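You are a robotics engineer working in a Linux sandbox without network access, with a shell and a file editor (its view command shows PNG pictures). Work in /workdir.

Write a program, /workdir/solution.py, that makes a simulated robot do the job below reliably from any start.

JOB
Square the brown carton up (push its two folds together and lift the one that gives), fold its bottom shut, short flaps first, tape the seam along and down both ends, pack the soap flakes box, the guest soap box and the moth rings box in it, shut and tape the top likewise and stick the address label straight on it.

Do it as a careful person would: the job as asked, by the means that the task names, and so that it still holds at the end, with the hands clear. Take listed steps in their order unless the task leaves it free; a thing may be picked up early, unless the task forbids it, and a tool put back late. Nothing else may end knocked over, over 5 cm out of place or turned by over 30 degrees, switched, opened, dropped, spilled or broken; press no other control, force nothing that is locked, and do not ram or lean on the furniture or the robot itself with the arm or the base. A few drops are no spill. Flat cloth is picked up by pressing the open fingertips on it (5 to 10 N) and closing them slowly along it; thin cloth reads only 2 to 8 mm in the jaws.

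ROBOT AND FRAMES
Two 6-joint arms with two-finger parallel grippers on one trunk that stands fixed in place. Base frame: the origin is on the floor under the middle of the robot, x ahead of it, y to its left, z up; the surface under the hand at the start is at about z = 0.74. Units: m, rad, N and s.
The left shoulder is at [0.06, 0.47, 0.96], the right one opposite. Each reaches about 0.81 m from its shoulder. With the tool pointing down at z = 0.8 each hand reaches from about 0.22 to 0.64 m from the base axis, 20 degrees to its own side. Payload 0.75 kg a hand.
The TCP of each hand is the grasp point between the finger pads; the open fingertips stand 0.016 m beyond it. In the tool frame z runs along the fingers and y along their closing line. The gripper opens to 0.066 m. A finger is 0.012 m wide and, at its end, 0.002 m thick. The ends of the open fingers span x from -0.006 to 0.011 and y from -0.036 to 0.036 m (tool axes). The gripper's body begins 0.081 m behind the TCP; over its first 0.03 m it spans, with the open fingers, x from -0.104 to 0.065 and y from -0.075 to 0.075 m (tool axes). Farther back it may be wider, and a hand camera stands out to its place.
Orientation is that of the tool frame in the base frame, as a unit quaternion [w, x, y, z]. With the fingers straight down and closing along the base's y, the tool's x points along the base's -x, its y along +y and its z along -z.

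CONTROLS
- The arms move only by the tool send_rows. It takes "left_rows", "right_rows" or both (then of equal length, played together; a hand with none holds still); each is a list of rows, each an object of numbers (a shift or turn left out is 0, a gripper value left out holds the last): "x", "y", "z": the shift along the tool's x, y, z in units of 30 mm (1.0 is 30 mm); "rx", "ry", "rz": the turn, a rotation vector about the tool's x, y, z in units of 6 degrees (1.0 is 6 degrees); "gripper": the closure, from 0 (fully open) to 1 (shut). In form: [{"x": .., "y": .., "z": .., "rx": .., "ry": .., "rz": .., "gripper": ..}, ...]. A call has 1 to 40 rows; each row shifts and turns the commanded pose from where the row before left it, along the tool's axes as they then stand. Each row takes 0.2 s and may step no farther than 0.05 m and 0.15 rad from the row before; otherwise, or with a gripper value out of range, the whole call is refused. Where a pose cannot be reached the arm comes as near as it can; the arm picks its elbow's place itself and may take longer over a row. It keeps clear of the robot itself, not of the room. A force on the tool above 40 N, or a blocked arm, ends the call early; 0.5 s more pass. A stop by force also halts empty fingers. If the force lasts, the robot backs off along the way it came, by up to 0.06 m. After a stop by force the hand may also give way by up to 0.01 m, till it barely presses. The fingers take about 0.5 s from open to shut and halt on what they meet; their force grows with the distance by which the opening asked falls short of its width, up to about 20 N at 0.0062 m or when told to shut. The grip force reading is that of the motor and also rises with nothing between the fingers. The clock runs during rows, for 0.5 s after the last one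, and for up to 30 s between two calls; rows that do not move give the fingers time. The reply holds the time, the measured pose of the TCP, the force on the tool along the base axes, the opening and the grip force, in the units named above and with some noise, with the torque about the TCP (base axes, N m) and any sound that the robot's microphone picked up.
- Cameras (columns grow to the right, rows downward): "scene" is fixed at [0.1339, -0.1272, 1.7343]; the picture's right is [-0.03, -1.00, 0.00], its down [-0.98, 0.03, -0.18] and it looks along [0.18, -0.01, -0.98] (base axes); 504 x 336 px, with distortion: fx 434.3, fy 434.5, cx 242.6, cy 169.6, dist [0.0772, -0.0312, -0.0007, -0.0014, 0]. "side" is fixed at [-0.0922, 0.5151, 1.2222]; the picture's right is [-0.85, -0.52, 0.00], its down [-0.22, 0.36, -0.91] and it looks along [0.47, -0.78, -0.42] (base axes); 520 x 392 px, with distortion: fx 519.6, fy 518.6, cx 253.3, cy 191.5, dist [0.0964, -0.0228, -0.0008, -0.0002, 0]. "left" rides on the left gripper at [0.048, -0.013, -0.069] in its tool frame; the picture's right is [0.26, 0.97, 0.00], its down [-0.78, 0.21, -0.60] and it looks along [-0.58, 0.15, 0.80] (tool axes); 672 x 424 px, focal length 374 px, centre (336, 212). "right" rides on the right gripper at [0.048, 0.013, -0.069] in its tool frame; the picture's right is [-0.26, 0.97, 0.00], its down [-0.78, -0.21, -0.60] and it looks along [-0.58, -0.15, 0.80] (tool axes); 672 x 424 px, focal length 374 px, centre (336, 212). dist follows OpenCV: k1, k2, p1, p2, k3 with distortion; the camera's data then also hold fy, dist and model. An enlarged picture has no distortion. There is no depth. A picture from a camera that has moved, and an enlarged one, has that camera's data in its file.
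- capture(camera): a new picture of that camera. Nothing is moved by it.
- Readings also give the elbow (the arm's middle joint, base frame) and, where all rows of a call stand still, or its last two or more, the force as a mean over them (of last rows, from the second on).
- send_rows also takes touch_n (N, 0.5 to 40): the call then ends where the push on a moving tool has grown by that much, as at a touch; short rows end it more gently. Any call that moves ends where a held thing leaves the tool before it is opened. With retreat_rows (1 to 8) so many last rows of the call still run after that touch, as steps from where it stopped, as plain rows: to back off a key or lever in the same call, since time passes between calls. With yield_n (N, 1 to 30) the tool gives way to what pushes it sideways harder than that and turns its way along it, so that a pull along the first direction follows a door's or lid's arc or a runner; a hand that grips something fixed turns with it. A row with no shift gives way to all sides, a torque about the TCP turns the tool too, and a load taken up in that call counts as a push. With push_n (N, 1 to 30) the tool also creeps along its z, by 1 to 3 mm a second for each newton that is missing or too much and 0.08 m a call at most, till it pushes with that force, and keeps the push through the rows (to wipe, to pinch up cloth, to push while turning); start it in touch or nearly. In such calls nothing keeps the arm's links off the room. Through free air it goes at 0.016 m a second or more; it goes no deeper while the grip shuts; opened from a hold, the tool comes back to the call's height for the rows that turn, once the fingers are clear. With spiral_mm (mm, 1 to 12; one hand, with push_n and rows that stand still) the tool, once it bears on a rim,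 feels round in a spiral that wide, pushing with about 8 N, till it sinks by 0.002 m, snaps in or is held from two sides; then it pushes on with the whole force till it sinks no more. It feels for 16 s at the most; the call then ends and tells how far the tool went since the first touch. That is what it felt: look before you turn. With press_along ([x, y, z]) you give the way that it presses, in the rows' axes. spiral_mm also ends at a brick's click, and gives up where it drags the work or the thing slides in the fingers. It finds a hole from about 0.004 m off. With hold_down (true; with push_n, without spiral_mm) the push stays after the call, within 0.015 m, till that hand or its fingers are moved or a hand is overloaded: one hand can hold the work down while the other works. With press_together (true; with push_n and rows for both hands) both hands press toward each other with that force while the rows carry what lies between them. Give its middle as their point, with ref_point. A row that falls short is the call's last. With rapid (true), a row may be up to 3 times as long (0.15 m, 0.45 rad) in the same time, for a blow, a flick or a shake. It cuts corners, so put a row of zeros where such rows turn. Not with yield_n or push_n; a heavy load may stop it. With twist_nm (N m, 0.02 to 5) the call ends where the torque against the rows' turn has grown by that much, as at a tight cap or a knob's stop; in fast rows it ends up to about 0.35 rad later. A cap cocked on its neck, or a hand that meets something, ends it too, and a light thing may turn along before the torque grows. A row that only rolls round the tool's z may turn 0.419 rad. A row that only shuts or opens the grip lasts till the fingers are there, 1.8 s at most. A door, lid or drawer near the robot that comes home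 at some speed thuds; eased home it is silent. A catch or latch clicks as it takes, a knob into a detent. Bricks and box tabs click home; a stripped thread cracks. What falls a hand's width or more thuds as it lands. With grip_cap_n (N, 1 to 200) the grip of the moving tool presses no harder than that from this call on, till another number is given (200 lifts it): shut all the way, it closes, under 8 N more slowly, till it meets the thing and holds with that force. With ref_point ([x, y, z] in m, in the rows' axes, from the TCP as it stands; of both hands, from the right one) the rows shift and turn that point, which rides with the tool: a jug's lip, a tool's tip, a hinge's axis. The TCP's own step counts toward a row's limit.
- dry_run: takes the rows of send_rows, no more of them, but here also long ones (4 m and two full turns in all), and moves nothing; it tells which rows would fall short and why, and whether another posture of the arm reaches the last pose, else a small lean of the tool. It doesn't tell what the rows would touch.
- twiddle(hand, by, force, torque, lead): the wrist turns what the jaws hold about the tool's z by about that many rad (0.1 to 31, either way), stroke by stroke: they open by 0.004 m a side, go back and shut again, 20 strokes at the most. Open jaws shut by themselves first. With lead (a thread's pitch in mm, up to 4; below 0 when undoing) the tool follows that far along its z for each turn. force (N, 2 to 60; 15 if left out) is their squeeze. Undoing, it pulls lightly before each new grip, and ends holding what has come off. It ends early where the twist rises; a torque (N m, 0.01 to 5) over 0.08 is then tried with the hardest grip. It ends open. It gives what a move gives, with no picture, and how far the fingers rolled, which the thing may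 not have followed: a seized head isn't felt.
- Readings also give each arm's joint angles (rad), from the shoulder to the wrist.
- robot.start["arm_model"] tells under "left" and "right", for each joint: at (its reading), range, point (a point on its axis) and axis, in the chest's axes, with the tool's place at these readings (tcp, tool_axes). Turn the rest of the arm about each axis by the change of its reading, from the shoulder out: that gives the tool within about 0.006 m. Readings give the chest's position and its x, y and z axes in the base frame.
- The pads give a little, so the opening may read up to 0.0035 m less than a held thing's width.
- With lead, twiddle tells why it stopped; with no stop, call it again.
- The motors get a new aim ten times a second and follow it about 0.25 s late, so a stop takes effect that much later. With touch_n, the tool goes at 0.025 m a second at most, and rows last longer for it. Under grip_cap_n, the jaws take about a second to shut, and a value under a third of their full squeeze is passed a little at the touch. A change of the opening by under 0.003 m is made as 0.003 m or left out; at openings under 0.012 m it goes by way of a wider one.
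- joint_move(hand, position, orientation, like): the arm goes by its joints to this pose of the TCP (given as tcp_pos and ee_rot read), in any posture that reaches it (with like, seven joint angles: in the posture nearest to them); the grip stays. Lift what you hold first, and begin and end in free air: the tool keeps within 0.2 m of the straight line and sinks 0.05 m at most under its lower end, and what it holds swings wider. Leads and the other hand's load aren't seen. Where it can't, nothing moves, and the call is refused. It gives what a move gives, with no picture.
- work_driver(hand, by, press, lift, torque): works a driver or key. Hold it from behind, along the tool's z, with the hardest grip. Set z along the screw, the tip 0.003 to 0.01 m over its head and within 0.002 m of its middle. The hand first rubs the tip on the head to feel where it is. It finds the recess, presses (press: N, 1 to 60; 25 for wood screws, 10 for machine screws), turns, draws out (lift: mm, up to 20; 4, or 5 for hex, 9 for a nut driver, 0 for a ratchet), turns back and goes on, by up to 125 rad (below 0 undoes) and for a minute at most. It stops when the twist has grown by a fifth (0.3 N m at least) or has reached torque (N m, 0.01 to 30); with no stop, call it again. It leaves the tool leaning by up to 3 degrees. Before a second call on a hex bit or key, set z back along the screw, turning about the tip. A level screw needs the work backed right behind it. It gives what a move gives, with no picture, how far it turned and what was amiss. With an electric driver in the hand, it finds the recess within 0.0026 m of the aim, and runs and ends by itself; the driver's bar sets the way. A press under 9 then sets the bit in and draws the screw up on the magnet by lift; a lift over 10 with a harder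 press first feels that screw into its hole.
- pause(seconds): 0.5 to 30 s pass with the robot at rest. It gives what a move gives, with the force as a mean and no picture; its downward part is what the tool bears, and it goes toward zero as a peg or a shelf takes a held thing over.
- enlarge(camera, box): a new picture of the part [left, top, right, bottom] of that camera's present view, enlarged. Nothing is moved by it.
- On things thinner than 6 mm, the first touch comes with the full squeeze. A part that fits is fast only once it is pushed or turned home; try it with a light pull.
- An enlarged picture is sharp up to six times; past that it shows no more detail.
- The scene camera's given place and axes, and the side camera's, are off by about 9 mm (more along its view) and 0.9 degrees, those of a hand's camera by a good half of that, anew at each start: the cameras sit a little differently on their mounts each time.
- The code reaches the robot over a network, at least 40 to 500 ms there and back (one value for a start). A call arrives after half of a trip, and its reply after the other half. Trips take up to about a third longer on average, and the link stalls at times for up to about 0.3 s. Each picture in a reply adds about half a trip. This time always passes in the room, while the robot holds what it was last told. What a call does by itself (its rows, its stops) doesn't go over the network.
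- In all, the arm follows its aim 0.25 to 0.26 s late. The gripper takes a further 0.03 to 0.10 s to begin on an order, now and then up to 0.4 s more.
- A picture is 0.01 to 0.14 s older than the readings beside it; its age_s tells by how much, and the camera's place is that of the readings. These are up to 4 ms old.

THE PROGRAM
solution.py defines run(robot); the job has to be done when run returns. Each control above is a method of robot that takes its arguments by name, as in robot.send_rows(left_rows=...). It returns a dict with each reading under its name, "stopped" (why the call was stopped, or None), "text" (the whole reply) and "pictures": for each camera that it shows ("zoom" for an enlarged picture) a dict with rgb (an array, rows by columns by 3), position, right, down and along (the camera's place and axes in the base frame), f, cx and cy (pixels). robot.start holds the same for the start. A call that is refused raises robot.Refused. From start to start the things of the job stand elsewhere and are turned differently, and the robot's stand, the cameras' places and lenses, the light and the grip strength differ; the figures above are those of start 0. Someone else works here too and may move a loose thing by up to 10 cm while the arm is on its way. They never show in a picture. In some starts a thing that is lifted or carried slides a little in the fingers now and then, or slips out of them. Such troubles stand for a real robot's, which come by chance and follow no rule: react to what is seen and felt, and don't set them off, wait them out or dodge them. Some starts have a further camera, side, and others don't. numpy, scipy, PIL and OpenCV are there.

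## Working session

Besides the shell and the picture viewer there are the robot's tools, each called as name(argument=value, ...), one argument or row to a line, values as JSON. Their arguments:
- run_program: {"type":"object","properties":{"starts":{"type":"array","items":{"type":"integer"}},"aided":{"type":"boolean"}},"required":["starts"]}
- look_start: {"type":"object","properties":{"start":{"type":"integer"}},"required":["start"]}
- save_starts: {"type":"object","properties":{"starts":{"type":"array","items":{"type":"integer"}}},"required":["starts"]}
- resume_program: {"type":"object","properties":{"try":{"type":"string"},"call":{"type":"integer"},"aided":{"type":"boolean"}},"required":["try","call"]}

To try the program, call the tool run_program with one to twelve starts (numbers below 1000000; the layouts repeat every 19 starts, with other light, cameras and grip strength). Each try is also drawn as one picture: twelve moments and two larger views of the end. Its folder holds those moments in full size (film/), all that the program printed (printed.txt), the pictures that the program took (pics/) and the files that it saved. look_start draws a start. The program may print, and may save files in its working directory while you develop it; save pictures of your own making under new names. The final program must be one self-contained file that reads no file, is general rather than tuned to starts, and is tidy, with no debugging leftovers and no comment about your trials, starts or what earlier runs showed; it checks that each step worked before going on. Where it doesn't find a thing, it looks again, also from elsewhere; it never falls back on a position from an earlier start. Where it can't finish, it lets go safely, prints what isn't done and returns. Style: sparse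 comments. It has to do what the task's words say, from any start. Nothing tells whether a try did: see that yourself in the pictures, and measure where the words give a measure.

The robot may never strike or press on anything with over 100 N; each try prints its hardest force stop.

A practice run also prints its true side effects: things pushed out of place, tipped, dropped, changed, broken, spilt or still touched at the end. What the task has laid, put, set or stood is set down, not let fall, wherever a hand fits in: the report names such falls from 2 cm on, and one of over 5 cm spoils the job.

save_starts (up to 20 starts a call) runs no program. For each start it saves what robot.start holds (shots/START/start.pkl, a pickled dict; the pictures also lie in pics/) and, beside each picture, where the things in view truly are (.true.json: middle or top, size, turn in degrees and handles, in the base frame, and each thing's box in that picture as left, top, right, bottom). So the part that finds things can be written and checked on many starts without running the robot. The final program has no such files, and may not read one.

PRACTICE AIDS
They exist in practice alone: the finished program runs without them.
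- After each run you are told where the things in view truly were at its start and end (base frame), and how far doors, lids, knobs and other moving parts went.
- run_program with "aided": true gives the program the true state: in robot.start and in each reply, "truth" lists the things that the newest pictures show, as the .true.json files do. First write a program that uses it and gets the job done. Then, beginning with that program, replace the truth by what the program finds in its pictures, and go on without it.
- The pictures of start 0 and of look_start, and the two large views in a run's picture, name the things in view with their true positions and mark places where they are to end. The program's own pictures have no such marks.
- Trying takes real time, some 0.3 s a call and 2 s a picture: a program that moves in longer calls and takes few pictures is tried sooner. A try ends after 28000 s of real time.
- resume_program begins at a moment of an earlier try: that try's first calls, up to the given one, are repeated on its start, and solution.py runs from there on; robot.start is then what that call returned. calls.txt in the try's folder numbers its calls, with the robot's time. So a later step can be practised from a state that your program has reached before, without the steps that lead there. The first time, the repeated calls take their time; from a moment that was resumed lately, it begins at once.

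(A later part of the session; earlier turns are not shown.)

View /workdir/view/a.png

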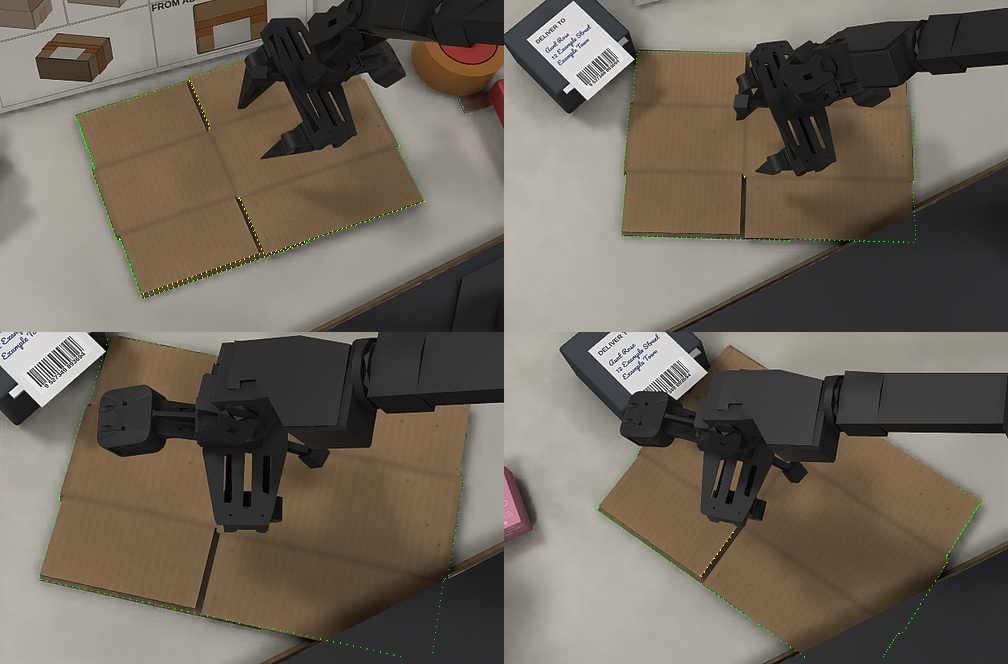

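```bash
cd /workdir && wc -l p/*.py && cat p/a_geometry.py p/b_kinematics.py p/c_arms.py
```

```text
   181 p/a_geometry.py
   107 p/b_kinematics.py
   260 p/c_arms.py
   232 p/d_cameras.py
   195 p/e_things.py
   164 p/f_fitting.py
   407 p/g_strokes.py
   166 p/h_planning.py
    95 p/i_survey.py
   171 p/k_job.py
   424 p/l_steps.py
    94 p/x_dev.py
  2496 total
"""Squares up a flat carton, tapes its bottom, packs three boxes, tapes its top and labels it."""
import collections
import functools
import itertools
import math

import cv2
import numpy as np
from scipy.spatial.transform import Rotation

X, Y, Z = np.eye(3)
TABLE = 0.74


class Trouble(Exception):
    """A step that did not work out."""


# ---------------------------------------------------------------- geometry
# Angles are in degrees, except for joints and rotation vectors. A pose is (position, axes).

def vec(*values):
    return np.array(values, float)


def sin(deg):
    return math.sin(math.radians(deg))


def cos(deg):
    return math.cos(math.radians(deg))


def norm(v):
    return np.sqrt((v * v).sum(-1))


def unit(v):
    return v / norm(v)[..., None]


def cross(a, b):
    return a[..., [1, 2, 0]] * b[..., [2, 0, 1]] - a[..., [2, 0, 1]] * b[..., [1, 2, 0]]


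def heading(v):
    return math.degrees(math.atan2(v[1], v[0]))


def wrap(deg, period=360):
    return (deg + period / 2) % period - period / 2


def sweep(first, last, step):
    return np.linspace(first, last, 1 + max(1, math.ceil(abs(last - first) / step)))


def turned(vector):
    return cv2.Rodrigues(np.asarray(vector, float))[0]


def turn_of(R):
    return cv2.Rodrigues(R)[0][:, 0]


def rot(axis, deg):
    return turned(unit(axis) * math.radians(deg))


def frame(z, y):
    z = unit(z)
    y = unit(y - z * (y @ z))
    return np.array([cross(y, z), y, z]).T


def frame_x(z, x):
    return frame(z, cross(z, x))


def moved(pose, shift):
    return pose[0] + shift, pose[1]


def blend(a, b, shares):
    turn = turn_of(a[1].T @ b[1])
    return [(a[0] + (b[0] - a[0]) * s, a[1] @ turned(turn * s)) for s in shares]


def steps_between(a, b, step, turn=0.12):
    return max(1, math.ceil(max(norm(a[0] - b[0]) / step, norm(turn_of(a[1].T @ b[1])) / turn) - 1e-6))


def fill(paths, step, turn=0.12):
    """Subdivides equally long pose lists together."""
    out = {key: [path[0]] for key, path in paths.items()}
    for i in range(1, max(map(len, paths.values()))):
        n = max(steps_between(path[i - 1], path[i], step, turn) for path in paths.values())
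        for key, path in paths.items():
            out[key] += blend(path[i - 1], path[i], np.arange(1, n + 1) / n)
    return out


# A solid is a 5 x 3 array: centre, three axes, half sizes. Sets of them are stacked.

def solid(centre, half, axes=np.eye(3)):
    return np.vstack([centre, axes.T, half])[None].astype(float)


def block(low, high):
    return solid(np.add(low, high) / 2, np.abs(np.subtract(high, low)) / 2)


def grown(solids, by):
    return solids + np.outer([0, 0, 0, 0, by], [1, 1, 1])


def joined(sets):
    return np.concatenate([np.zeros((0, 5, 3)), *sets])


def placed(solids, position, axes):
    out = np.empty(np.shape(axes)[:-2] + solids.shape)
    out[..., :4, :] = solids[:, :4] @ np.swapaxes(axes, -1, -2)[..., None, :, :]
    out[..., 0, :] += np.asarray(position)[..., None, :]
    out[..., 4, :] = solids[:, 4]
    return out


def seen_from(solids, position, axes):
    return placed(solids, -position @ axes, axes.T)


CORNERS = np.array(list(itertools.product((-1., 1.), repeat=3)))


def corners(solids):
    return solids[..., None, 0, :] + (CORNERS * solids[..., None, 4, :]) @ solids[..., 1:4, :]


def separation(a, b):
    """Gap between paired solids along their best separating axis."""
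    R = a[:, 1:4] @ b[:, 1:4].transpose(0, 2, 1)
    t = np.einsum('nij,nj->ni', a[:, 1:4], b[:, 0] - a[:, 0])
    A, ha, hb = np.abs(R), a[:, 4], b[:, 4]
    faces_a = np.abs(t) - ha - np.einsum('nij,nj->ni', A, hb)
    faces_b = np.abs(np.einsum('ni,nij->nj', t, R)) - hb - np.einsum('ni,nij->nj', ha, A)
    u, v = [1, 2, 0], [2, 0, 1]
    edges = (np.abs(t[:, v, None] * R[:, u] - t[:, u, None] * R[:, v])
             - ha[:, u, None] * A[:, v] - ha[:, v, None] * A[:, u]
             - hb[:, None, u] * A[:, :, v] - hb[:, None, v] * A[:, :, u])
    length = np.sqrt(np.maximum(1 - R * R, 1e-9))
    edges = np.where(length > 0.02, edges / length, -1)
    return np.maximum(np.maximum(faces_a, faces_b).max(1), edges.max((1, 2)))


def gaps(moving, others, horizon=0.06):
    """Gaps (moments x moving x others), exact up to the horizon."""
    others = np.broadcast_to(others, moving.shape[:1] + others.shape[-3:])
    n, k = others.shape[:2]
    local = moving[:, :, 0] @ others[:, :, 1:4].reshape(n, 3 * k, 3).transpose(0, 2, 1)
    origin = np.einsum('nkij,nkj->nki', others[:, :, 1:4], others[:, :, 0])
    beyond = np.abs(local.reshape(n, moving.shape[1], k, 3) - origin[:, None]) - others[:, None, :, 4]
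    out = norm(np.maximum(beyond, 0)) - norm(moving[:, :, 4])[..., None]
    n, m, k = np.nonzero(out < horizon)
    out[n, m, k] = np.maximum(out[n, m, k], separation(moving[n, m], others[n, k]))
    return np.minimum(out, horizon)


def cast(eye, points, solids):
    """Rays from an eye through points: the first solid hit (-1: none), its face's normal, and how far past the point."""
    start = np.einsum('kij,kj->ki', solids[:, 1:4], eye - solids[:, 0])
    ray = (unit(points - eye) @ solids[:, 1:4].reshape(-1, 3).T).reshape(len(points), len(solids), 3) + 1e-12
    middle, half = -start / ray, solids[:, 4] / np.abs(ray)
    near = middle - half
    enter = near.max(2)
    enter[(enter > (middle + half).min(2)) | (enter < 0)] = 9
    n, first = np.arange(len(points)), enter.argmin(1)
    normal = solids[first, 1 + near[n, first].argmax(1)]
    return np.where(enter[n, first] < 9, first, -1), normal, enter[n, first] - norm(points - eye)


# ---------------------------------------------------------------- the robot's shape and kinematics

HANDS = ('left', 'right')
SIDE = {'left': -1, 'right': 1}
OTHER = {'left': 'right', 'right': 'left'}
SHOULDER = {'left': vec(0.06, 0.47, 0.96), 'right': vec(0.06, -0.47, 0.96)}
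LOW = vec(-3.054, -1.815, 0.24, -3.054, -1.8326, -3.054)
HIGH = vec(3.054, 1.2217, 3.1067, 3.054, 2.199, 3.054)
LEVER = vec(0.6, 0.6, 0.45, 0.2, 0.22, 0.11)
OPEN = 0.066
DOWN = np.diag([-1., 1., -1.])
PLATFORM = block((-0.4, -0.7, 0.6), (0.175, 0.7, 0.832))
UPPER_ARM = joined([block((-0.025, -0.05, 0.06), (0.025, 0.05, 0.31)), block((0, -0.055, 0.27), (0.09, 0.055, 0.33))])
FOREARM = joined([block((-0.028, -0.05, -0.02), (0.028, 0.05, 0.2)), block((-0.03, -0.04, 0.2), (0.03, 0.04, 0.32))])
FINGER_CUTS = (0, 0.007, 0.016, 0.028, 0.043, 0.06, 0.091)
ARM_PARTS, BODY_PARTS, FINGER_PARTS = 4, 5, 2 * (len(FINGER_CUTS) - 1)


def spin(axis, angle):
    R = np.zeros(np.shape(angle) + (3, 3))
    i, j = (axis + 1) % 3, (axis + 2) % 3
    R[..., axis, axis] = 1
    R[..., i, i] = R[..., j, j] = np.cos(angle)
    R[..., j, i] = np.sin(angle)
    R[..., i, j] = -R[..., j, i]
    return R


def links(hand, q):
    upper = spin(2, SIDE[hand] * q[..., 0]) @ spin(1, q[..., 1])
    elbow = SHOULDER[hand] + upper @ vec(0.06, 0, 0.3)
    fore = upper @ spin(1, q[..., 2])
    tool = fore @ spin(2, SIDE[hand] * q[..., 3]) @ spin(1, q[..., 4]) @ spin(2, SIDE[hand] * q[..., 5])
    return (SHOULDER[hand], upper), (elbow, fore), (elbow + 0.3 * fore[..., 2] + 0.2 * tool[..., 2], tool)


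def forward(hand, q):
    return links(hand, q)[2]


def jacobian(hand, q):
    p, R = forward(hand, q + 1e-4 * np.eye(7, 6, -1))
    dR = R[1:] @ R[0].T
    return np.vstack([(p[1:] - p[0]).T, dR[:, 2, 1], dR[:, 0, 2], dR[:, 1, 0]]) / 1e-4


def postures(hand, poses):
    """The continuous joint paths through a dense list of poses; none if one is out of reach."""
    p, R = (np.array(part) for part in zip(*poses))
    wrist = p - 0.2 * R[:, :, 2] - SHOULDER[hand]
    far, upper, kink = norm(wrist), math.hypot(0.06, 0.3), math.atan2(0.06, 0.3)
    if far.max() > upper + 0.3 - 1e-4 or far.min() < 0.05:
        return []
    waist = np.arctan2(wrist[:, 1], wrist[:, 0])
    lift = (np.arctan2(norm(wrist[:, :2]), wrist[:, 2]) - kink
            - np.arccos((upper ** 2 + far ** 2 - 0.09) / (2 * upper * far)))
    bend = np.pi + kink - np.arccos((upper ** 2 + 0.09 - far ** 2) / (0.6 * upper))
    M = np.swapaxes(spin(2, waist) @ spin(1, lift + bend), 1, 2) @ R
    g, out = SIDE[hand], []
    for flip in (1, -1):
        q = np.column_stack([g * waist, lift, bend, g * np.arctan2(flip * M[:, 1, 2], flip * M[:, 0, 2]),
                             flip * np.arccos(np.clip(M[:, 2, 2], -1, 1)),
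                             g * np.arctan2(flip * M[:, 2, 1], -flip * M[:, 2, 0])])
        out.append(np.unwrap(q, axis=0))
    return out


def nearest_posture(hand, poses, like):
    paths = [q + 2 * np.pi * np.round((like - q[0]) / (2 * np.pi)) for q in postures(hand, poses)]
    return min(paths, key=lambda q: np.abs(q[0] - like).sum(), default=None)


def joint_room(q):
    """Least distance of read joint angles from their limits and from the wrist's singularity."""
    return min((q - LOW).min(), (HIGH - q).min(), np.abs(q[..., 4]).min() - 0.1)


def spare_reach(q):
    """What the arm has left, in metres, before it is stretched or a joint is at a limit."""
    stretch = math.sqrt(0.1836 + 0.18356 * math.cos(q[..., 2].min() - 0.197))
    return min(0.606 - stretch, 0.15 * (joint_room(q) - 0.03))


def hand_shape(hand, width):
    y = SIDE[hand] * 0.013
    parts = [block((-0.033, -0.035, -0.225), (0.03, 0.035, -0.1)),
             block((-0.033, -0.075, -0.1), (0.027, 0.075, -0.075)),
             block((0.035, y - 0.011, -0.088), (0.057, y + 0.011, -0.068)),
             block((-0.104, -0.022, -0.125), (-0.055, 0.022, -0.085)),
             block((-0.055, -0.02, -0.125), (-0.03, 0.02, -0.1))]
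    for near, far in zip(FINGER_CUTS, FINGER_CUTS[1:]):
        d = min(0.064, 0.3 * near + 0.7 * far)
        parts += [block((-0.001 - 0.42 * d, s * (width / 2 + 0.087 * near), 0.016 - far),
                        (0.008 + 0.31 * d, s * (width / 2 + 0.002 + 0.42 * d), 0.016 - near)) for s in (-1, 1)]
    return joined(parts)


def arm_shape(hand, q, tool_shape):
    upper, fore, tool = links(hand, q)
    return np.concatenate([placed(UPPER_ARM, *upper), placed(FOREARM, *fore), placed(tool_shape, *tool)], axis=-3)


def tip_at(point, axes, y=0.0, x=0.0035, depth=0.0):
    """The tool pose that puts a place at the fingers' ends on a point."""
    return point - axes @ vec(x, y, 0.016 - depth), axes


# ---------------------------------------------------------------- moving the arms

STICTION = vec(3.4, 15, 7.5, 4, 5, 4) * 1e-3
NOTHING = joined([])


def sag(q):
    return vec(0, -0.012 - 0.057 * (0.06 * math.cos(q[1]) + 0.3 * math.sin(q[1])), -0.006, 0, 0, 0)


def eased(path):
    """Slows the end of a joint path so that the arm does not overshoot."""
    return np.vstack([path[:-1], path[-2] + np.outer([0.62, 0.88, 1], path[-1] - path[-2])])


class Arms:
    """Drives the arms in true joint angles, which are the read ones plus a calibrated offset."""

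    def __init__(self, robot):
        self.robot, self.last = robot, robot.start
        self.offset = {hand: np.zeros(6) for hand in HANDS}
        self.width = {hand: self.last[hand + '_width'] for hand in HANDS}
        self.load = {hand: NOTHING for hand in HANDS}
        self.sent, self.aim, self.drag, self.bias, self.unsure = {}, {}, {}, {}, {}
        self.heard = ''
        for hand in HANDS:
            self.resync(hand)

    def call(self, name, **arguments):
        self.last = getattr(self.robot, name)(**arguments)
        self.heard += ''.join(line for line in self.last['text'].splitlines() if line.startswith('heard'))
        if self.last['stopped'] or 'out of reach' in self.last['text']:
            for hand in HANDS:
                if name == 'pause' or hand + '_rows' in arguments or hand == arguments.get('hand'):
                    self.resync(hand)
            return False
        return True

    def pause(self):
        return self.call('pause', seconds=0.5)

    def read_pose(self, hand):
        w, x, y, z = self.last[hand + '_ee_rot']
        return np.array(self.last[hand + '_tcp_pos']), Rotation.from_quat([x, y, z, w]).as_matrix()

    def read_joints(self, hand):
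        coarse = np.delete(self.last[hand + '_joint angles'], 2)
        fine = nearest_posture(hand, [self.read_pose(hand)], coarse)
        return fine[0] if fine is not None and np.abs(fine[0] - coarse).max() < 0.012 else coarse

    def joints(self, hand):
        return self.read_joints(hand) + self.offset[hand]

    def pose(self, hand):
        return forward(hand, self.joints(hand))

    def goal(self, hand):
        return forward(hand, self.aim[hand])

    def opening(self, hand):
        return self.last[hand + '_width']

    def force(self, hand):
        return np.array(self.last[hand + '_wrist_force'])

    def tool_shape(self, hand, width=None):
        return joined([hand_shape(hand, max(self.width[hand], self.opening(hand)) if width is None else width),
                       self.load[hand]])

    def shape(self, hand):
        return arm_shape(hand, self.joints(hand), self.tool_shape(hand))

    def resync(self, hand):
        self.sent[hand], self.aim[hand] = self.read_pose(hand), self.joints(hand)
        self.drag[hand], self.bias[hand], self.unsure[hand] = np.zeros(6), np.zeros(6), True

    def command(self, hand, q):
        """The pose to ask for so that the joints come to rest at q, despite weight and friction."""
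        self.drag[hand] = np.clip(self.drag[hand] + (q - self.aim[hand]) / 0.003, -1, 1)
        self.aim[hand] = q
        return q - self.offset[hand] + sag(q) + STICTION * self.drag[hand] + self.bias[hand]

    def swing(self, hand, q):
        """One move by the joints; it also fixes what the commanded pose is."""
        asked = self.command(hand, q)
        self.sent[hand], self.unsure[hand] = forward(hand, asked), False
        x, y, z, w = Rotation.from_matrix(self.sent[hand][1]).as_quat().tolist()
        try:
            return self.call('joint_move', hand=hand, position=self.sent[hand][0].tolist(), orientation=[w, x, y, z],
                             like=np.insert(asked, 2, 0).tolist())
        except self.robot.Refused:
            self.resync(hand)
            return False

    def follow(self, paths, widths=(), **options):
        """Plays joint paths of equal length, a row for each entry. False if the robot stopped early."""
        self.width.update(widths)
        rows = {hand: [] for hand in paths}
        for entry in zip(*paths.values()):
            poses = {hand: forward(hand, self.command(hand, q)) for hand, q in zip(paths, entry)}
            n = max(steps_between(self.sent[hand], poses[hand], 0.049, 0.147) for hand in paths)
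            for hand in paths:
                for p, R in blend(self.sent[hand], poses[hand], np.arange(1, n + 1) / n):
                    p0, R0 = self.sent[hand]
                    values = [*(p - p0) @ R0 / 0.03, *np.degrees(turn_of(R0.T @ R)) / 6]
                    row = dict(zip(('x', 'y', 'z', 'rx', 'ry', 'rz'), map(float, values)))
                    if hand in widths:
                        row['gripper'] = float(np.clip(1 - widths[hand] / OPEN, 0, 1))
                    rows[hand].append(row)
                    self.sent[hand] = p0 + R0 @ vec(*values[:3]) * 0.03, R0 @ turned(np.radians(values[3:]) * 6)
        return all(self.call('send_rows', **{hand + '_rows': part[i:i + 40] for hand, part in rows.items()}, **options)
                   for i in range(0, max(map(len, rows.values())), 40))

    def grip(self, hand, width, **options):
        return self.follow({hand: [self.aim[hand]]}, {hand: width}, **options)

    def trace(self, tracks, step, turn=0.12):
        """Joint paths from the present aim through pose lists."""
        n = max(map(len, tracks.values()))
        dense = fill({hand: [self.goal(hand), *track, *track[-1:] * (n - len(track))]
                      for hand, track in tracks.items()}, step, turn)
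        paths = {hand: nearest_posture(hand, poses, self.aim[hand]) for hand, poses in dense.items()}
        for hand, q in paths.items():
            if q is None or joint_room(q[1:] - self.offset[hand]) < -0.03:
                raise Trouble(f'the {hand} hand cannot reach where it has to go')
        return paths

    def move(self, tracks, step, turn):
        return self.follow({hand: eased(q)[1:] for hand, q in self.trace(tracks, step, turn).items()})

    def relax(self):
        self.bias = {hand: np.zeros(6) for hand in HANDS}

    def correct(self, hand, free):
        """Leans the command against a load, so that the fingertips keep their aim across a direction."""
        (p, R), (P, Q) = self.pose(hand), self.goal(hand)
        error = P + 0.016 * Q[:, 2] - p - 0.016 * R[:, 2]
        twist = np.r_[error - free * (error @ free), turn_of(Q @ R.T)]
        self.bias[hand] = self.bias[hand] + 0.8 * np.linalg.lstsq(jacobian(hand, self.joints(hand)), twist, 1e-2)[0]


class Room:
    """Known obstacles, and collision-free joint paths among them."""

    def __init__(self, arms):
        self.arms = arms
        self.things = {'table': (block((-0.2, -2, 0.5), (2, 2, TABLE)), 0.02), 'platform': (PLATFORM, 0.025),
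                       'behind': (block((-0.6, -0.3, 0.8), (0.0, 0.3, 2)), 0.02)}
        self.random = np.random.default_rng(0)

    def put(self, name, solids, margin=0.025):
        self.things[name] = solids, margin

    def obstacles(self, without=()):
        kept = [thing for name, thing in self.things.items() if name not in without]
        return joined(solids for solids, _ in kept), np.concatenate([[m] * len(solids) for solids, m in kept])

    def clearance(self, hand, q, tool_shape, obstacles):
        """Gaps between an arm's parts, but the upper arm, and obstacles along a joint path."""
        shape = arm_shape(hand, q, tool_shape)
        own = gaps(shape[:, ARM_PARTS + 1:], np.concatenate([shape[:, :3], np.broadcast_to(self.base(hand), (len(q), 1, 5, 3))], 1))
        return gaps(shape[:, 1:], obstacles), own.min((1, 2))

    @staticmethod
    def base(hand):
        return solid(SHOULDER[hand] - 0.04 * Z, (0.075, 0.075, 0.1))

    def route(self, hand, goal):
        """Corner points of a path from the present aim to a goal, by a two-way random tree."""
        arms, start = self.arms, self.arms.aim[hand]
        tool, other = arms.tool_shape(hand), arms.shape(OTHER[hand])
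        solids, margins = self.obstacles()
        solids, margins = joined([solids, other]), np.r_[np.maximum(margins, 0.022), [0.04] * len(other)]
        at_ends, own_at_ends = self.clearance(hand, np.array([start, goal]), tool, solids)
        low, high = LOW + arms.offset[hand] + 0.06, HIGH + arms.offset[hand] - 0.06

        def length(a, b):
            return norm((a - b) * LEVER)

        def free_share(a, b):
            q = np.linspace(a, b, 2 + int(length(a, b) / 0.015))
            for first in range(1, len(q), 12):
                part = q[first:first + 12]
                gap, own = self.clearance(hand, part, tool, solids)
                need = margins
                for end, there in zip((start, goal), at_ends):
                    need = np.minimum(need, there - 0.003 + 0.1 * length(part, end)[:, None, None])
                blocked = (gap < need).any((1, 2)) | (own < min(0.01, own_at_ends.min() - 0.003))
                if blocked.any():
                    return (first + blocked.argmax() - 1) / (len(q) - 1)
            return 1

        def free(a, b):
            return free_share(a, b) == 1

        def grow(tree, target):
            nearest = min(tree, key=lambda path: length(path[-1], target))
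            share = free_share(nearest[-1], target)
            if share > 0:
                tree.append(nearest + [target if share == 1 else nearest[-1] + (target - nearest[-1]) * share * 0.7])
                return tree[-1]

        trees, path = ([[start]], [[goal]]), [start, goal] if free(start, goal) else None
        for i in range(1500):
            if path:
                break
            tree, spread = trees[i % 2], self.random.uniform(0.03, 0.15 + 0.0003 * i)
            centre = start + (goal - start) * self.random.uniform() if i % 4 < 2 else tree[self.random.integers(len(tree))][-1]
            sample = centre + self.random.normal(0, spread, 6) / np.maximum(LEVER, 0.3)
            one = grow(tree, np.clip(sample, low, high))
            two = one and grow(trees[1 - i % 2], one[-1])
            if two and length(one[-1], two[-1]) < 1e-9:
                path = (one + two[-2::-1])[::1 - 2 * (i % 2)]
        if not path:
            raise Trouble(f'no free way for the {hand} hand')
        for _ in range(25 if len(path) > 2 else 0):
            i, j = np.sort(self.random.integers(len(path) - 1, size=2))
            a, b = (path[k] + (path[k + 1] - path[k]) * self.random.uniform() for k in (i, j))
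            if i < j and free(a, b):
                path[i + 1:j + 1] = [a, b]
        for i in range(len(path) - 2, 0, -1):
            if free(path[i - 1], path[i + 1]):
                del path[i]
        return path

    def travel(self, hand, goal):
        """Moves a hand through free air; the wrist's singularity is crossed by a joint move."""
        arms = self.arms
        arms.bias[hand] = np.zeros(6)
        if arms.unsure[hand]:
            arms.swing(hand, arms.joints(hand))
        corners_, path = self.route(hand, goal), [arms.aim[hand]]
        for a, b in zip(corners_, corners_[1:]):
            n = max(norm((a - b) * LEVER) / 0.05, np.abs(a - b).max() / 0.13)
            path += list(eased(np.linspace(a, b, 2 + int(n)))[1:])
        path = np.array(path)
        singular = np.abs(path[:, 4] - arms.offset[hand][4]) < 0.15
        awkward = singular[1:] | singular[:-1]
        for by_joints, group in itertools.groupby(range(1, len(path)), key=lambda i: awkward[i - 1]):
            part = path[list(group)]
            stops = part[::-8][::-1]
            if not (all(arms.swing(hand, q) for q in stops) if by_joints else arms.follow({hand: part})):
                raise Trouble(f'the {hand} hand was stopped on its way')
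        if np.abs(arms.joints(hand) - goal).max() > 0.1 and not arms.swing(hand, goal):
            raise Trouble(f'the {hand} hand did not arrive')

    def slack(self, hand, q, tool, without=()):
        """How much room a joint path has to spare, in metres: to obstacles and, scaled, to joint limits."""
        solids, margins = self.obstacles((*without, 'table', 'platform'))
        read = q - self.arms.offset[hand]
        gap, own = self.clearance(hand, q, tool, solids)
        platform = gaps(arm_shape(hand, read, tool[:BODY_PARTS + FINGER_PARTS])[:, 2:], PLATFORM).min()
        table = corners(arm_shape(hand, q, tool[:BODY_PARTS]))[..., 2].min() - TABLE
        return min((gap - margins + 0.015).min(), own.min(), platform - 0.002, table, spare_reach(read))

    def spare(self, solids, without=()):
        others, margins = self.obstacles((*without, 'table'))
        return (gaps(solids[None], others) - margins + 0.015).min()
```

```bash
cd /workdir && cat p/d_cameras.py p/e_things.py
```

```text
# ---------------------------------------------------------------- cameras and their calibration

MOUNT = {hand: (vec(0.0478, SIDE[hand] * 0.0126, -0.0695),
                frame(vec(-0.5768, -SIDE[hand] * 0.1528, 0.8025), vec(-0.7757, -SIDE[hand] * 0.2055, -0.5967)))
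         for hand in HANDS}


def looking(hand, eye, target, across):
    """The tool pose that aims a hand's camera; across is roughly the picture's downward."""
    shift, axes = MOUNT[hand]
    R = frame(target - eye, across) @ axes.T
    return eye - R @ shift, R


def camera_pose(name, given, fix):
    """Given are a hand's read joints or a fixed camera's stated pose; fix holds the calibrated errors."""
    if name in HANDS:
        p, R = forward(name, given + fix[6:])
        return p + R @ (MOUNT[name][0] + fix[:3]), R @ turned(fix[3:6]) @ MOUNT[name][1]
    return given[0] + fix[:3], turned(fix[3:6]) @ given[1]


def tints(rgb):
    """Log ratios red : green and green : blue, and log brightness."""
    return np.log(rgb.astype(np.float32) + 4) @ np.float32([[1, 0, 1 / 3], [-1, 1, 1 / 3], [0, -1, 1 / 3]])


def table_tint(views):
    values = np.concatenate([tints(view.rgb[::6, ::6]).reshape(-1, 3) for view in views])
    return np.median(values[(np.abs(values[:, :2]).max(1) < 0.25) & (values[:, 2] > np.percentile(values[:, 2], 55))], 0)


class View:
    """An undistorted picture with its camera's pose and the robot's shape at that moment."""

    def __init__(self, name, picture, given, fix, robot_shape, white):
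        self.name, self.given, self.robot_shape, self.white, self.maps = name, given, robot_shape, white, {}
        self.rgb, self.f, self.centre = picture['rgb'], picture['f'], vec(picture['cx'], picture['cy']) - 0.5
        self.size = vec(*self.rgb.shape[1::-1])
        self.eye, self.axes = camera_pose(name, given, fix)

    def project(self, points):
        local = (points - self.eye) @ self.axes
        return self.centre + self.f * local[..., :2] / np.maximum(local[..., 2:], 1e-6)

    def rays(self, pixels):
        return unit(np.insert((pixels - self.centre) / self.f, 2, 1, axis=-1) @ self.axes.T)

    def at_height(self, pixels, z):
        rays = self.rays(pixels)
        return self.eye + rays * (z - self.eye[2]) / rays[..., 2:]

    def inside(self, pixels, border=2):
        return ((pixels > border) & (pixels < self.size - 1 - border)).all(-1)

    def tints(self):
        return cv2.GaussianBlur(tints(self.rgb), (0, 0), 0.8) - self.white

    def covered(self):
        mask = np.zeros(self.rgb.shape[:2], np.uint8)
        for points in corners(grown(self.robot_shape, 0.003)):
            depth = (points - self.eye) @ self.axes[:, 2]
            if depth.min() > 0.005:
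                cv2.fillConvexPoly(mask, cv2.convexHull(self.project(points).astype(np.int32)), 1)
        return mask > 0

    def share(self, colour):
        """How much each pixel looks like a colour, from -1 to 1; 0 where the robot is in the way."""
        if colour not in self.maps:
            hue, (weakest, strongest), (darkest, lightest) = np.float32(colour[:2]), colour[2], colour[3]
            tint, light = self.tints[..., :2], self.tints[..., 2]
            strength = np.clip(tint @ hue / (hue @ hue), weakest, strongest)[..., None]
            off = norm(tint - strength * hue) / (0.045 + 0.12 * norm(hue) * strength[..., 0])
            off += np.abs(light - np.clip(light, darkest, lightest)) / 0.08
            self.maps[colour] = np.where(self.covered, 0, 2 * np.exp(-0.5 * off ** 2) - 1).astype(np.float32)
        return self.maps[colour]

    def read(self, image, points):
        """A map's values at a 2-D array of points; 0 outside the picture."""
        return cv2.remap(image, self.project(points).astype(np.float32), None, cv2.INTER_LINEAR)


def features(view):
    grey = cv2.cvtColor(view.rgb, cv2.COLOR_RGB2GRAY)
    found, codes = cv2.SIFT_create(1200, contrastThreshold=0.02).detectAndCompute(grey, None)
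    if len(found) < 12:
        return np.zeros((0, 2)), np.zeros((0, 128), np.float32)
    return np.array([point.pt for point in found]) - 0.25, np.sqrt(codes / (codes.sum(1, keepdims=True) + 1e-6))


def matches(one, two, found_one, found_two):
    """Index pairs of features that two views share, on or above the table."""
    base = two.eye - one.eye
    if min(len(found_one[0]), len(found_two[0])) < 12 or norm(base) < 0.02:
        return []
    alike = found_one[1] @ found_two[1].T
    a, b = np.arange(len(alike)), alike.argmax(1)
    mutual, best = alike.argmax(0)[b] == a, alike[a, b]
    alike[a, b] = 0
    keep = mutual & (1 - best < 0.64 * (1 - alike.max(1)))
    a, b = a[keep], b[keep]
    u, v = one.rays(found_one[0][a]), two.rays(found_two[0][b])
    uv = (u * v).sum(1)
    s, t = (u @ base - uv * (v @ base)) / (1 - uv ** 2 + 1e-9), (uv * (u @ base) - v @ base) / (1 - uv ** 2 + 1e-9)
    P, Q = one.eye + s[:, None] * u, two.eye + t[:, None] * v
    keep = (np.minimum(s, t) > 0.12) & (norm(P - Q) < 0.1 * np.minimum(s, t) + 0.02) & (abs(P[:, 2] - 0.85) < 0.22)
    a, b = a[keep], b[keep]
    if len(a) < 12:
        return []
    _, good = cv2.findEssentialMat((found_one[0][a] - one.centre) / one.f, (found_two[0][b] - two.centre) / two.f,
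                                   np.eye(3), cv2.RANSAC, 0.999, 1 / 374)
    return [] if good is None or good.sum() < 12 else zip(a[good[:, 0] > 0], b[good[:, 0] > 0])


def feature_tracks(views):
    """Rows of (view, point, column, row), and a first guess of each point."""
    found, parent = [features(view) for view in views], {}

    def root(key):
        while parent.setdefault(key, key) != key:
            key = parent[key]
        return key

    for i, j in itertools.combinations(range(len(views)), 2):
        for a, b in matches(views[i], views[j], found[i], found[j]):
            parent[root((i, a))] = root((j, b))
    groups, seen, points = {}, [], []
    for key in list(parent):
        groups.setdefault(root(key), []).append(key)
    for group in groups.values():
        if len(group) >= 3 and len({i for i, _ in group}) == len(group):
            rays = np.array([views[i].rays(found[i][0][k]) for i, k in group])
            across = np.eye(3) - rays[:, :, None] * rays[:, None]
            point = np.linalg.solve(across.sum(0) + 1e-9 * np.eye(3),
                                    np.einsum('nij,nj->i', across, [views[i].eye for i, _ in group]))
            if 0.65 < point[2] < 1.1:
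                seen += [(i, len(points), *found[i][0][k]) for i, k in group]
                points.append(point)
    return np.array(seen).reshape(-1, 4), np.array(points)


def calibrate(views):
    """Bundle adjustment of the joint offsets and camera errors. Returns them, the points, and the inliers per camera."""
    seen, points = feature_tracks(views)
    if len(points) < 50:
        raise Trouble('too little texture in view to calibrate the arms')
    view_of, point_of = seen[:, 0].astype(int), seen[:, 1].astype(int)
    spread = {name: [0.004] * 3 + [0.008] * 3 + [0.05] * 6 if name in HANDS else [0.012] * 3 + [0.02] * 3
              for name in sorted({view.name for view in views})}
    edges = np.cumsum([0] + [len(s) for s in spread.values()])
    span = {name: slice(a, b) for name, a, b in zip(spread, edges, edges[1:])}
    prior, fix = np.concatenate(list(spread.values())) ** -2., np.zeros(edges[-1])
    target = np.array([(row[2:] - views[i].centre) / views[i].f for i, row in zip(view_of, seen)])
    scale = np.array([min(view.f, 700) for view in views])[view_of]
    for step in range(40):
        eyes, axes, change = [], [], np.zeros((len(views), 6, len(fix)))
        for i, view in enumerate(views):
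            own = fix[span[view.name]]
            eye, R = camera_pose(view.name, view.given, own)
            eyes.append(eye)
            axes.append(R)
            for k, nudge in enumerate(1e-4 * np.eye(len(own)), span[view.name].start):
                eye2, R2 = camera_pose(view.name, view.given, own + nudge)
                change[i, :, k] = np.r_[eye2 - eye, turn_of(R2 @ R.T)] / 1e-4
        R, ray = np.array(axes)[view_of], points[point_of] - np.array(eyes)[view_of]
        local = np.einsum('ni,nij->nj', ray, R)
        flat = local[:, :2] / local[:, 2:]
        error = norm(flat - target) * scale
        weight = scale * (1 + (error / max(0.9, 30 * 0.8 ** step)) ** 2) ** (-0.5 if step < 22 else -1)
        by_point = (R[:, :, :2] - R[:, :, 2:] * flat[:, None]).transpose(0, 2, 1) * (weight / local[:, 2])[:, None, None]
        by_fix = np.concatenate([-by_point, cross(by_point, ray[:, None])], 2) @ change[view_of]
        both = np.concatenate([by_point, by_fix, ((target - flat) * weight[:, None])[..., None]], 2)
        sums = np.zeros((len(points), 3, both.shape[2]))
        np.add.at(sums, point_of, by_point.transpose(0, 2, 1) @ both)
        reduced = np.linalg.solve(sums[..., :3] + 100 * np.eye(3), sums[..., 3:])
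        stacked = both[..., 3:].reshape(-1, len(fix) + 1)
        system = (stacked.T @ stacked - np.einsum('nik,nil->kl', sums[..., 3:], reduced))[:-1] / 16
        update = np.linalg.solve(system[:, :-1] + np.diag(prior), system[:, -1] - prior * fix)
        fix = fix + update
        points = points + reduced[..., -1] - reduced[..., :-1] @ update
    good = error < 1.5
    support = {name: sum(views[i].name == name for i in view_of[good]) for name in span}
    firm = np.bincount(point_of[good], minlength=len(points)) >= 3
    return {name: fix[part] for name, part in span.items()}, points[firm], support


class Eyes:
    """Takes pictures and hands them out as calibrated views."""

    def __init__(self, arms):
        self.arms = arms
        pictures = arms.robot.start['pictures']
        self.fixed = {name: {key: value for key, value in picture.items() if key != 'rgb'} | {'shape': picture['rgb'].shape}
                      for name, picture in pictures.items() if name in ('scene', 'side')}
        self.fix = {name: np.zeros(12 if name in HANDS else 6) for name in (*HANDS, *self.fixed)}
        self.white = dict.fromkeys(self.fix)

    def stated(self, name):
        data = self.fixed[name]
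        return np.array(data['position']), frame(np.array(data['along']), np.array(data['down']))

    def take(self, name, box=None):
        arms = self.arms
        if box is None:
            picture = arms.robot.capture(camera=name)['pictures'][name]
        else:
            picture = arms.robot.enlarge(camera=name, box=[int(round(side)) for side in box])['pictures']['zoom']
        given = arms.read_joints(name) if name in HANDS else self.stated(name)
        return View(name, picture, given, self.fix[name], joined(arms.shape(hand) for hand in HANDS), self.white[name])

    def quarters(self, name):
        height, width = self.fixed[name]['shape'][:2]
        return [self.take(name, vec(u, v, u + 0.54, v + 0.54) * [width, height, width, height])
                for u in (0, 0.46) for v in (0, 0.46)]

    def around(self, name, points):
        """A fixed camera's picture, enlarged on some points; None if they are out of its sight."""
        data = self.fixed[name]
        eye, axes = camera_pose(name, self.stated(name), self.fix[name])
        local = (np.reshape(points, (-1, 3)) - eye) @ axes
        size = vec(*data['shape'][1::-1])
        pixels = data['f'] * local[:, :2] / local[:, 2:] + [data['cx'], data['cy']]
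        low, high = np.maximum(pixels.min(0), 0), np.minimum(pixels.max(0), size)
        if local[:, 2].min() < 0.05 or (high - low).min() < 8:
            return None
        extent = size * np.clip(1.06 * ((high - low) / size).max(), 1 / 6, 0.98)
        corner = np.clip((low + high - extent) / 2, 0, size - extent)
        return self.take(name, [*corner, *(corner + extent)])


# ---------------------------------------------------------------- models of the things

# A colour is a hue relative to the table's, the range of its strength, and the range of its brightness.
CARD = (0.19, 0.24, (0.75, 2.5), (-2.2, 0.4))
RED = (0.94, 0.0, (0.55, 1.3), (-2.2, 0.2))
ORANGE = (0.38, 0.65, (0.7, 1.4), (-2, 0.2))
WHITE = (-0.02, -0.06, (0, 1.5), (0.16, 1))
DARK = (-0.08, -0.12, (0, 2), (-3, -0.8))
BOXES = {'soap flakes box': ((0.05, 0.085, 0.06), (-0.37, -0.52, (0.6, 1.7), (-2, 0.3))),
         'guest soap box': ((0.045, 0.075, 0.04), (0.36, -0.22, (0.6, 1.7), (-2, 0.4))),
         'moth rings box': ((0.048, 0.048, 0.062), (-0.45, 0.29, (0.55, 1.7), (-2, 0.3)))}
LENGTH, WIDTH, HEIGHT, FLAP, BOARD = 0.21, 0.15, 0.096, 0.0755, 0.003
SIDES = {'near': -Y, 'right': X, 'far': Y, 'left': -X}
PLACE = dict(x=0.008, y=0.008, yaw=4)


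class Thing:
    """A model that can be fitted to pictures: a shape(), a colour for each of its solids, a place and a turn.

    z is the level of what it stands on, height that of its origin above it; doubts are the values that a look may change.
    """
    x = y = yaw = height = 0.0
    z, doubts = TABLE, PLACE

    def __init__(self, **values):
        vars(self).update(values)

    def but(self, **values):
        return type(self)(**{**vars(self), **values})

    def become(self, other, **values):
        vars(self).update(vars(other), **values)

    @property
    def axes(self):
        return np.array([self.ex, self.ey, Z]).T

    @property
    def ex(self):
        return vec(cos(self.yaw), sin(self.yaw), 0)

    @property
    def ey(self):
        return vec(-sin(self.yaw), cos(self.yaw), 0)

    def at(self, x=0.0, y=0.0, z=0.0):
        return vec(self.x, self.y, self.z + self.height) + self.axes @ vec(x, y, z)

    def solids(self):
        return placed(self.shape(), self.at(), self.axes)

    def bulk(self):
        return self.solids()

    def middle(self):
        return self.solids()[:, 0].mean(0)

    def distance(self, other):
        return norm(corners(self.solids()) - corners(other.solids())).mean()

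    def variants(self):
        """How the thing may lie when it has to be looked for anew."""
        return [self]

    def towards(self, other, share):
        return self.but(**{key: getattr(self, key) + share * (getattr(other, key) - getattr(self, key))
                           for key in ('x', 'y', 'yaw')})


class Box(Thing):
    """Its x runs across the faces by which it is gripped."""

    def shape(self):
        return solid(self.size[2] / 2 * Z, vec(*self.size) / 2)

    def variants(self):
        sizes = dict.fromkeys((*sorted(np.delete(self.size, up)), self.size[up]) for up in (2, 1, 0))
        return [self.but(size=size, yaw=self.yaw + turn, height=0.0) for size in sizes for turn in (0, 90)]


class Label(Thing):
    name, colours, height = 'address label', [WHITE], 0.075

    def shape(self):
        return solid(0 * Z, (0.0382, 0.0575, 0.0002))


class Feeder(Label):
    """With the label on it, which juts out along -y."""
    name, colours = 'label feeder', [WHITE, DARK]

    def shape(self):
        return joined([super().shape(), block((-0.059, -0.0236, -0.0005), (0.059, 0.0828, -0.075))])


def disc(centre, radius, half, n):
    return joined(solid(centre, (radius, radius * math.tan(math.pi / 2 / n), half), rot(Z, 180 * k / n)) for k in range(n))


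GUN_HANDLE = 0.023


class Gun(Thing):
    """Its origin is the middle of the handle; x points ahead, and the roller lies toward -y."""
    name, colours, height = 'tape gun', [RED] + [ORANGE] * 6 + [RED] * 4, 0.029
    HANDLE, ROLL, ROLLER = solid(0 * Z, (0.0643, 0.0096, 0.0143)), vec(0.1238, 0.0275, 0), vec(0.229, -0.035, 0)
    BULK = joined([HANDLE, disc(ROLL, 0.052, 0.029, 4), solid(vec(0.187, -0.021, 0), (0.057, 0.014, 0.029), rot(Z, -18))])

    def shape(self):
        return joined([self.HANDLE, disc(self.ROLL, 0.052, 0.024, 6), disc(self.ROLL, 0.0355, 0.025, 4)])

    def bulk(self):
        return placed(self.BULK, self.at(), self.axes)

    def variants(self):
        return [self.but(yaw=yaw) for yaw in range(-150, 181, 30)]


class HeldGun(Gun):
    """The gun hanging from the right hand: x, y, z are in the tool's frame; it swings about y and gives about x."""
    z = swing = give = 0.0
    tool, doubts = (0 * Z, np.eye(3)), dict(x=0.002, z=0.005, swing=4, give=2)

    def in_hand(self):
        return vec(self.x, self.y, self.z), rot(Y, -self.swing) @ rot(X, -self.give) @ rot(Y, -90)

    def load(self):
        return placed(self.BULK, *self.in_hand())

    def solids(self):
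        return placed(placed(self.shape(), *self.in_hand()), *self.tool)


@functools.lru_cache(64)
def carton_shape(lying, wall, legs, *flaps):
    slant = vec(cos(wall), sin(wall), 0)
    first = vec(-LENGTH / 2, BOARD, 0) if lying else -LENGTH / 2 * X - WIDTH / 2 * slant
    folds = [first, first + LENGTH * X, first + LENGTH * X + WIDTH * slant, first + WIDTH * slant, first]
    upper = HEIGHT / 2 if lying else 0
    parts = []
    for side, flap, a, b in zip(SIDES, flaps, folds, folds[1:]):
        along, long = unit(b - a), side in ('near', 'far')
        out, half = cross(along, Z), norm(b - a) / 2
        middle = (a + b) / 2 + out * BOARD / 2 + (upper - HEIGHT / 2) * Z
        parts.append(solid(middle, (half + BOARD * long, BOARD / 2, HEIGHT / 2), np.column_stack([along, out, Z])))
        for up, angle in ((Z, flap), (-Z, legs)):
            way = up * cos(angle) - out * sin(angle)
            hinge = middle + up * (HEIGHT / 2 - (0 if long else 0.0035))
            parts.append(solid(hinge + way * FLAP / 2, (half - 0.001, BOARD / 2, FLAP / 2),
                               np.column_stack([along, cross(way, along), way])))
    return placed(joined(parts), 0 * Z, rot(X, 90 * lying))


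class Carton(Thing):
    """x points to the right. Lying, the origin is on the table under the lowest wall; standing, amid the upper opening.

    The named flaps are those of the end being worked on, from 0 (straight on) to 90 (folded); legs are the other four.
    """
    name, colours = 'carton', [CARD] * 12
    lying, wall, legs = True, 2.0, 0.0
    near = right = far = left = 0.0

    @property
    def height(self):
        return 0 if self.lying else 0.098 if self.legs else 0.172

    @property
    def doubts(self):
        if self.lying:
            return PLACE if self.wall < 6 else dict(PLACE, wall=5, left=8) if self.wall > 70 else dict(PLACE, wall=5)
        return dict(PLACE, wall=3, **dict.fromkeys(SIDES, 8))

    def variants(self):
        return [self.but(wall=wall, left=44 * (wall == 84)) for wall in (2, 12, 25, 38, 50, 65, 84)] if self.lying else [self]

    def shape(self):
        return carton_shape(self.lying, self.wall, self.legs, self.near, self.right, self.far, self.left)

    def flaps(self, shorts, longs):
        return self.but(left=shorts, right=shorts, near=longs, far=longs)

    def holds(self, thing):
        return not self.lying and (np.abs((thing.at() - self.at()) @ self.axes)[:2] < (LENGTH / 2, WIDTH / 2)).all()

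    def out(self, side):
        return self.axes @ SIDES[side]

    def on_flap(self, side, angle, reach, off=0.0):
        """A point of a flap's outer face at a fold angle, reach from the crease and off above the face."""
        half, drop = ((WIDTH + BOARD) / 2, 0) if side in ('near', 'far') else ((LENGTH + BOARD) / 2, 0.0035)
        off += 0.0017
        return (self.at(z=reach * cos(angle) + off * sin(angle) - drop)
                + self.out(side) * (half - reach * sin(angle) + off * cos(angle)))
```

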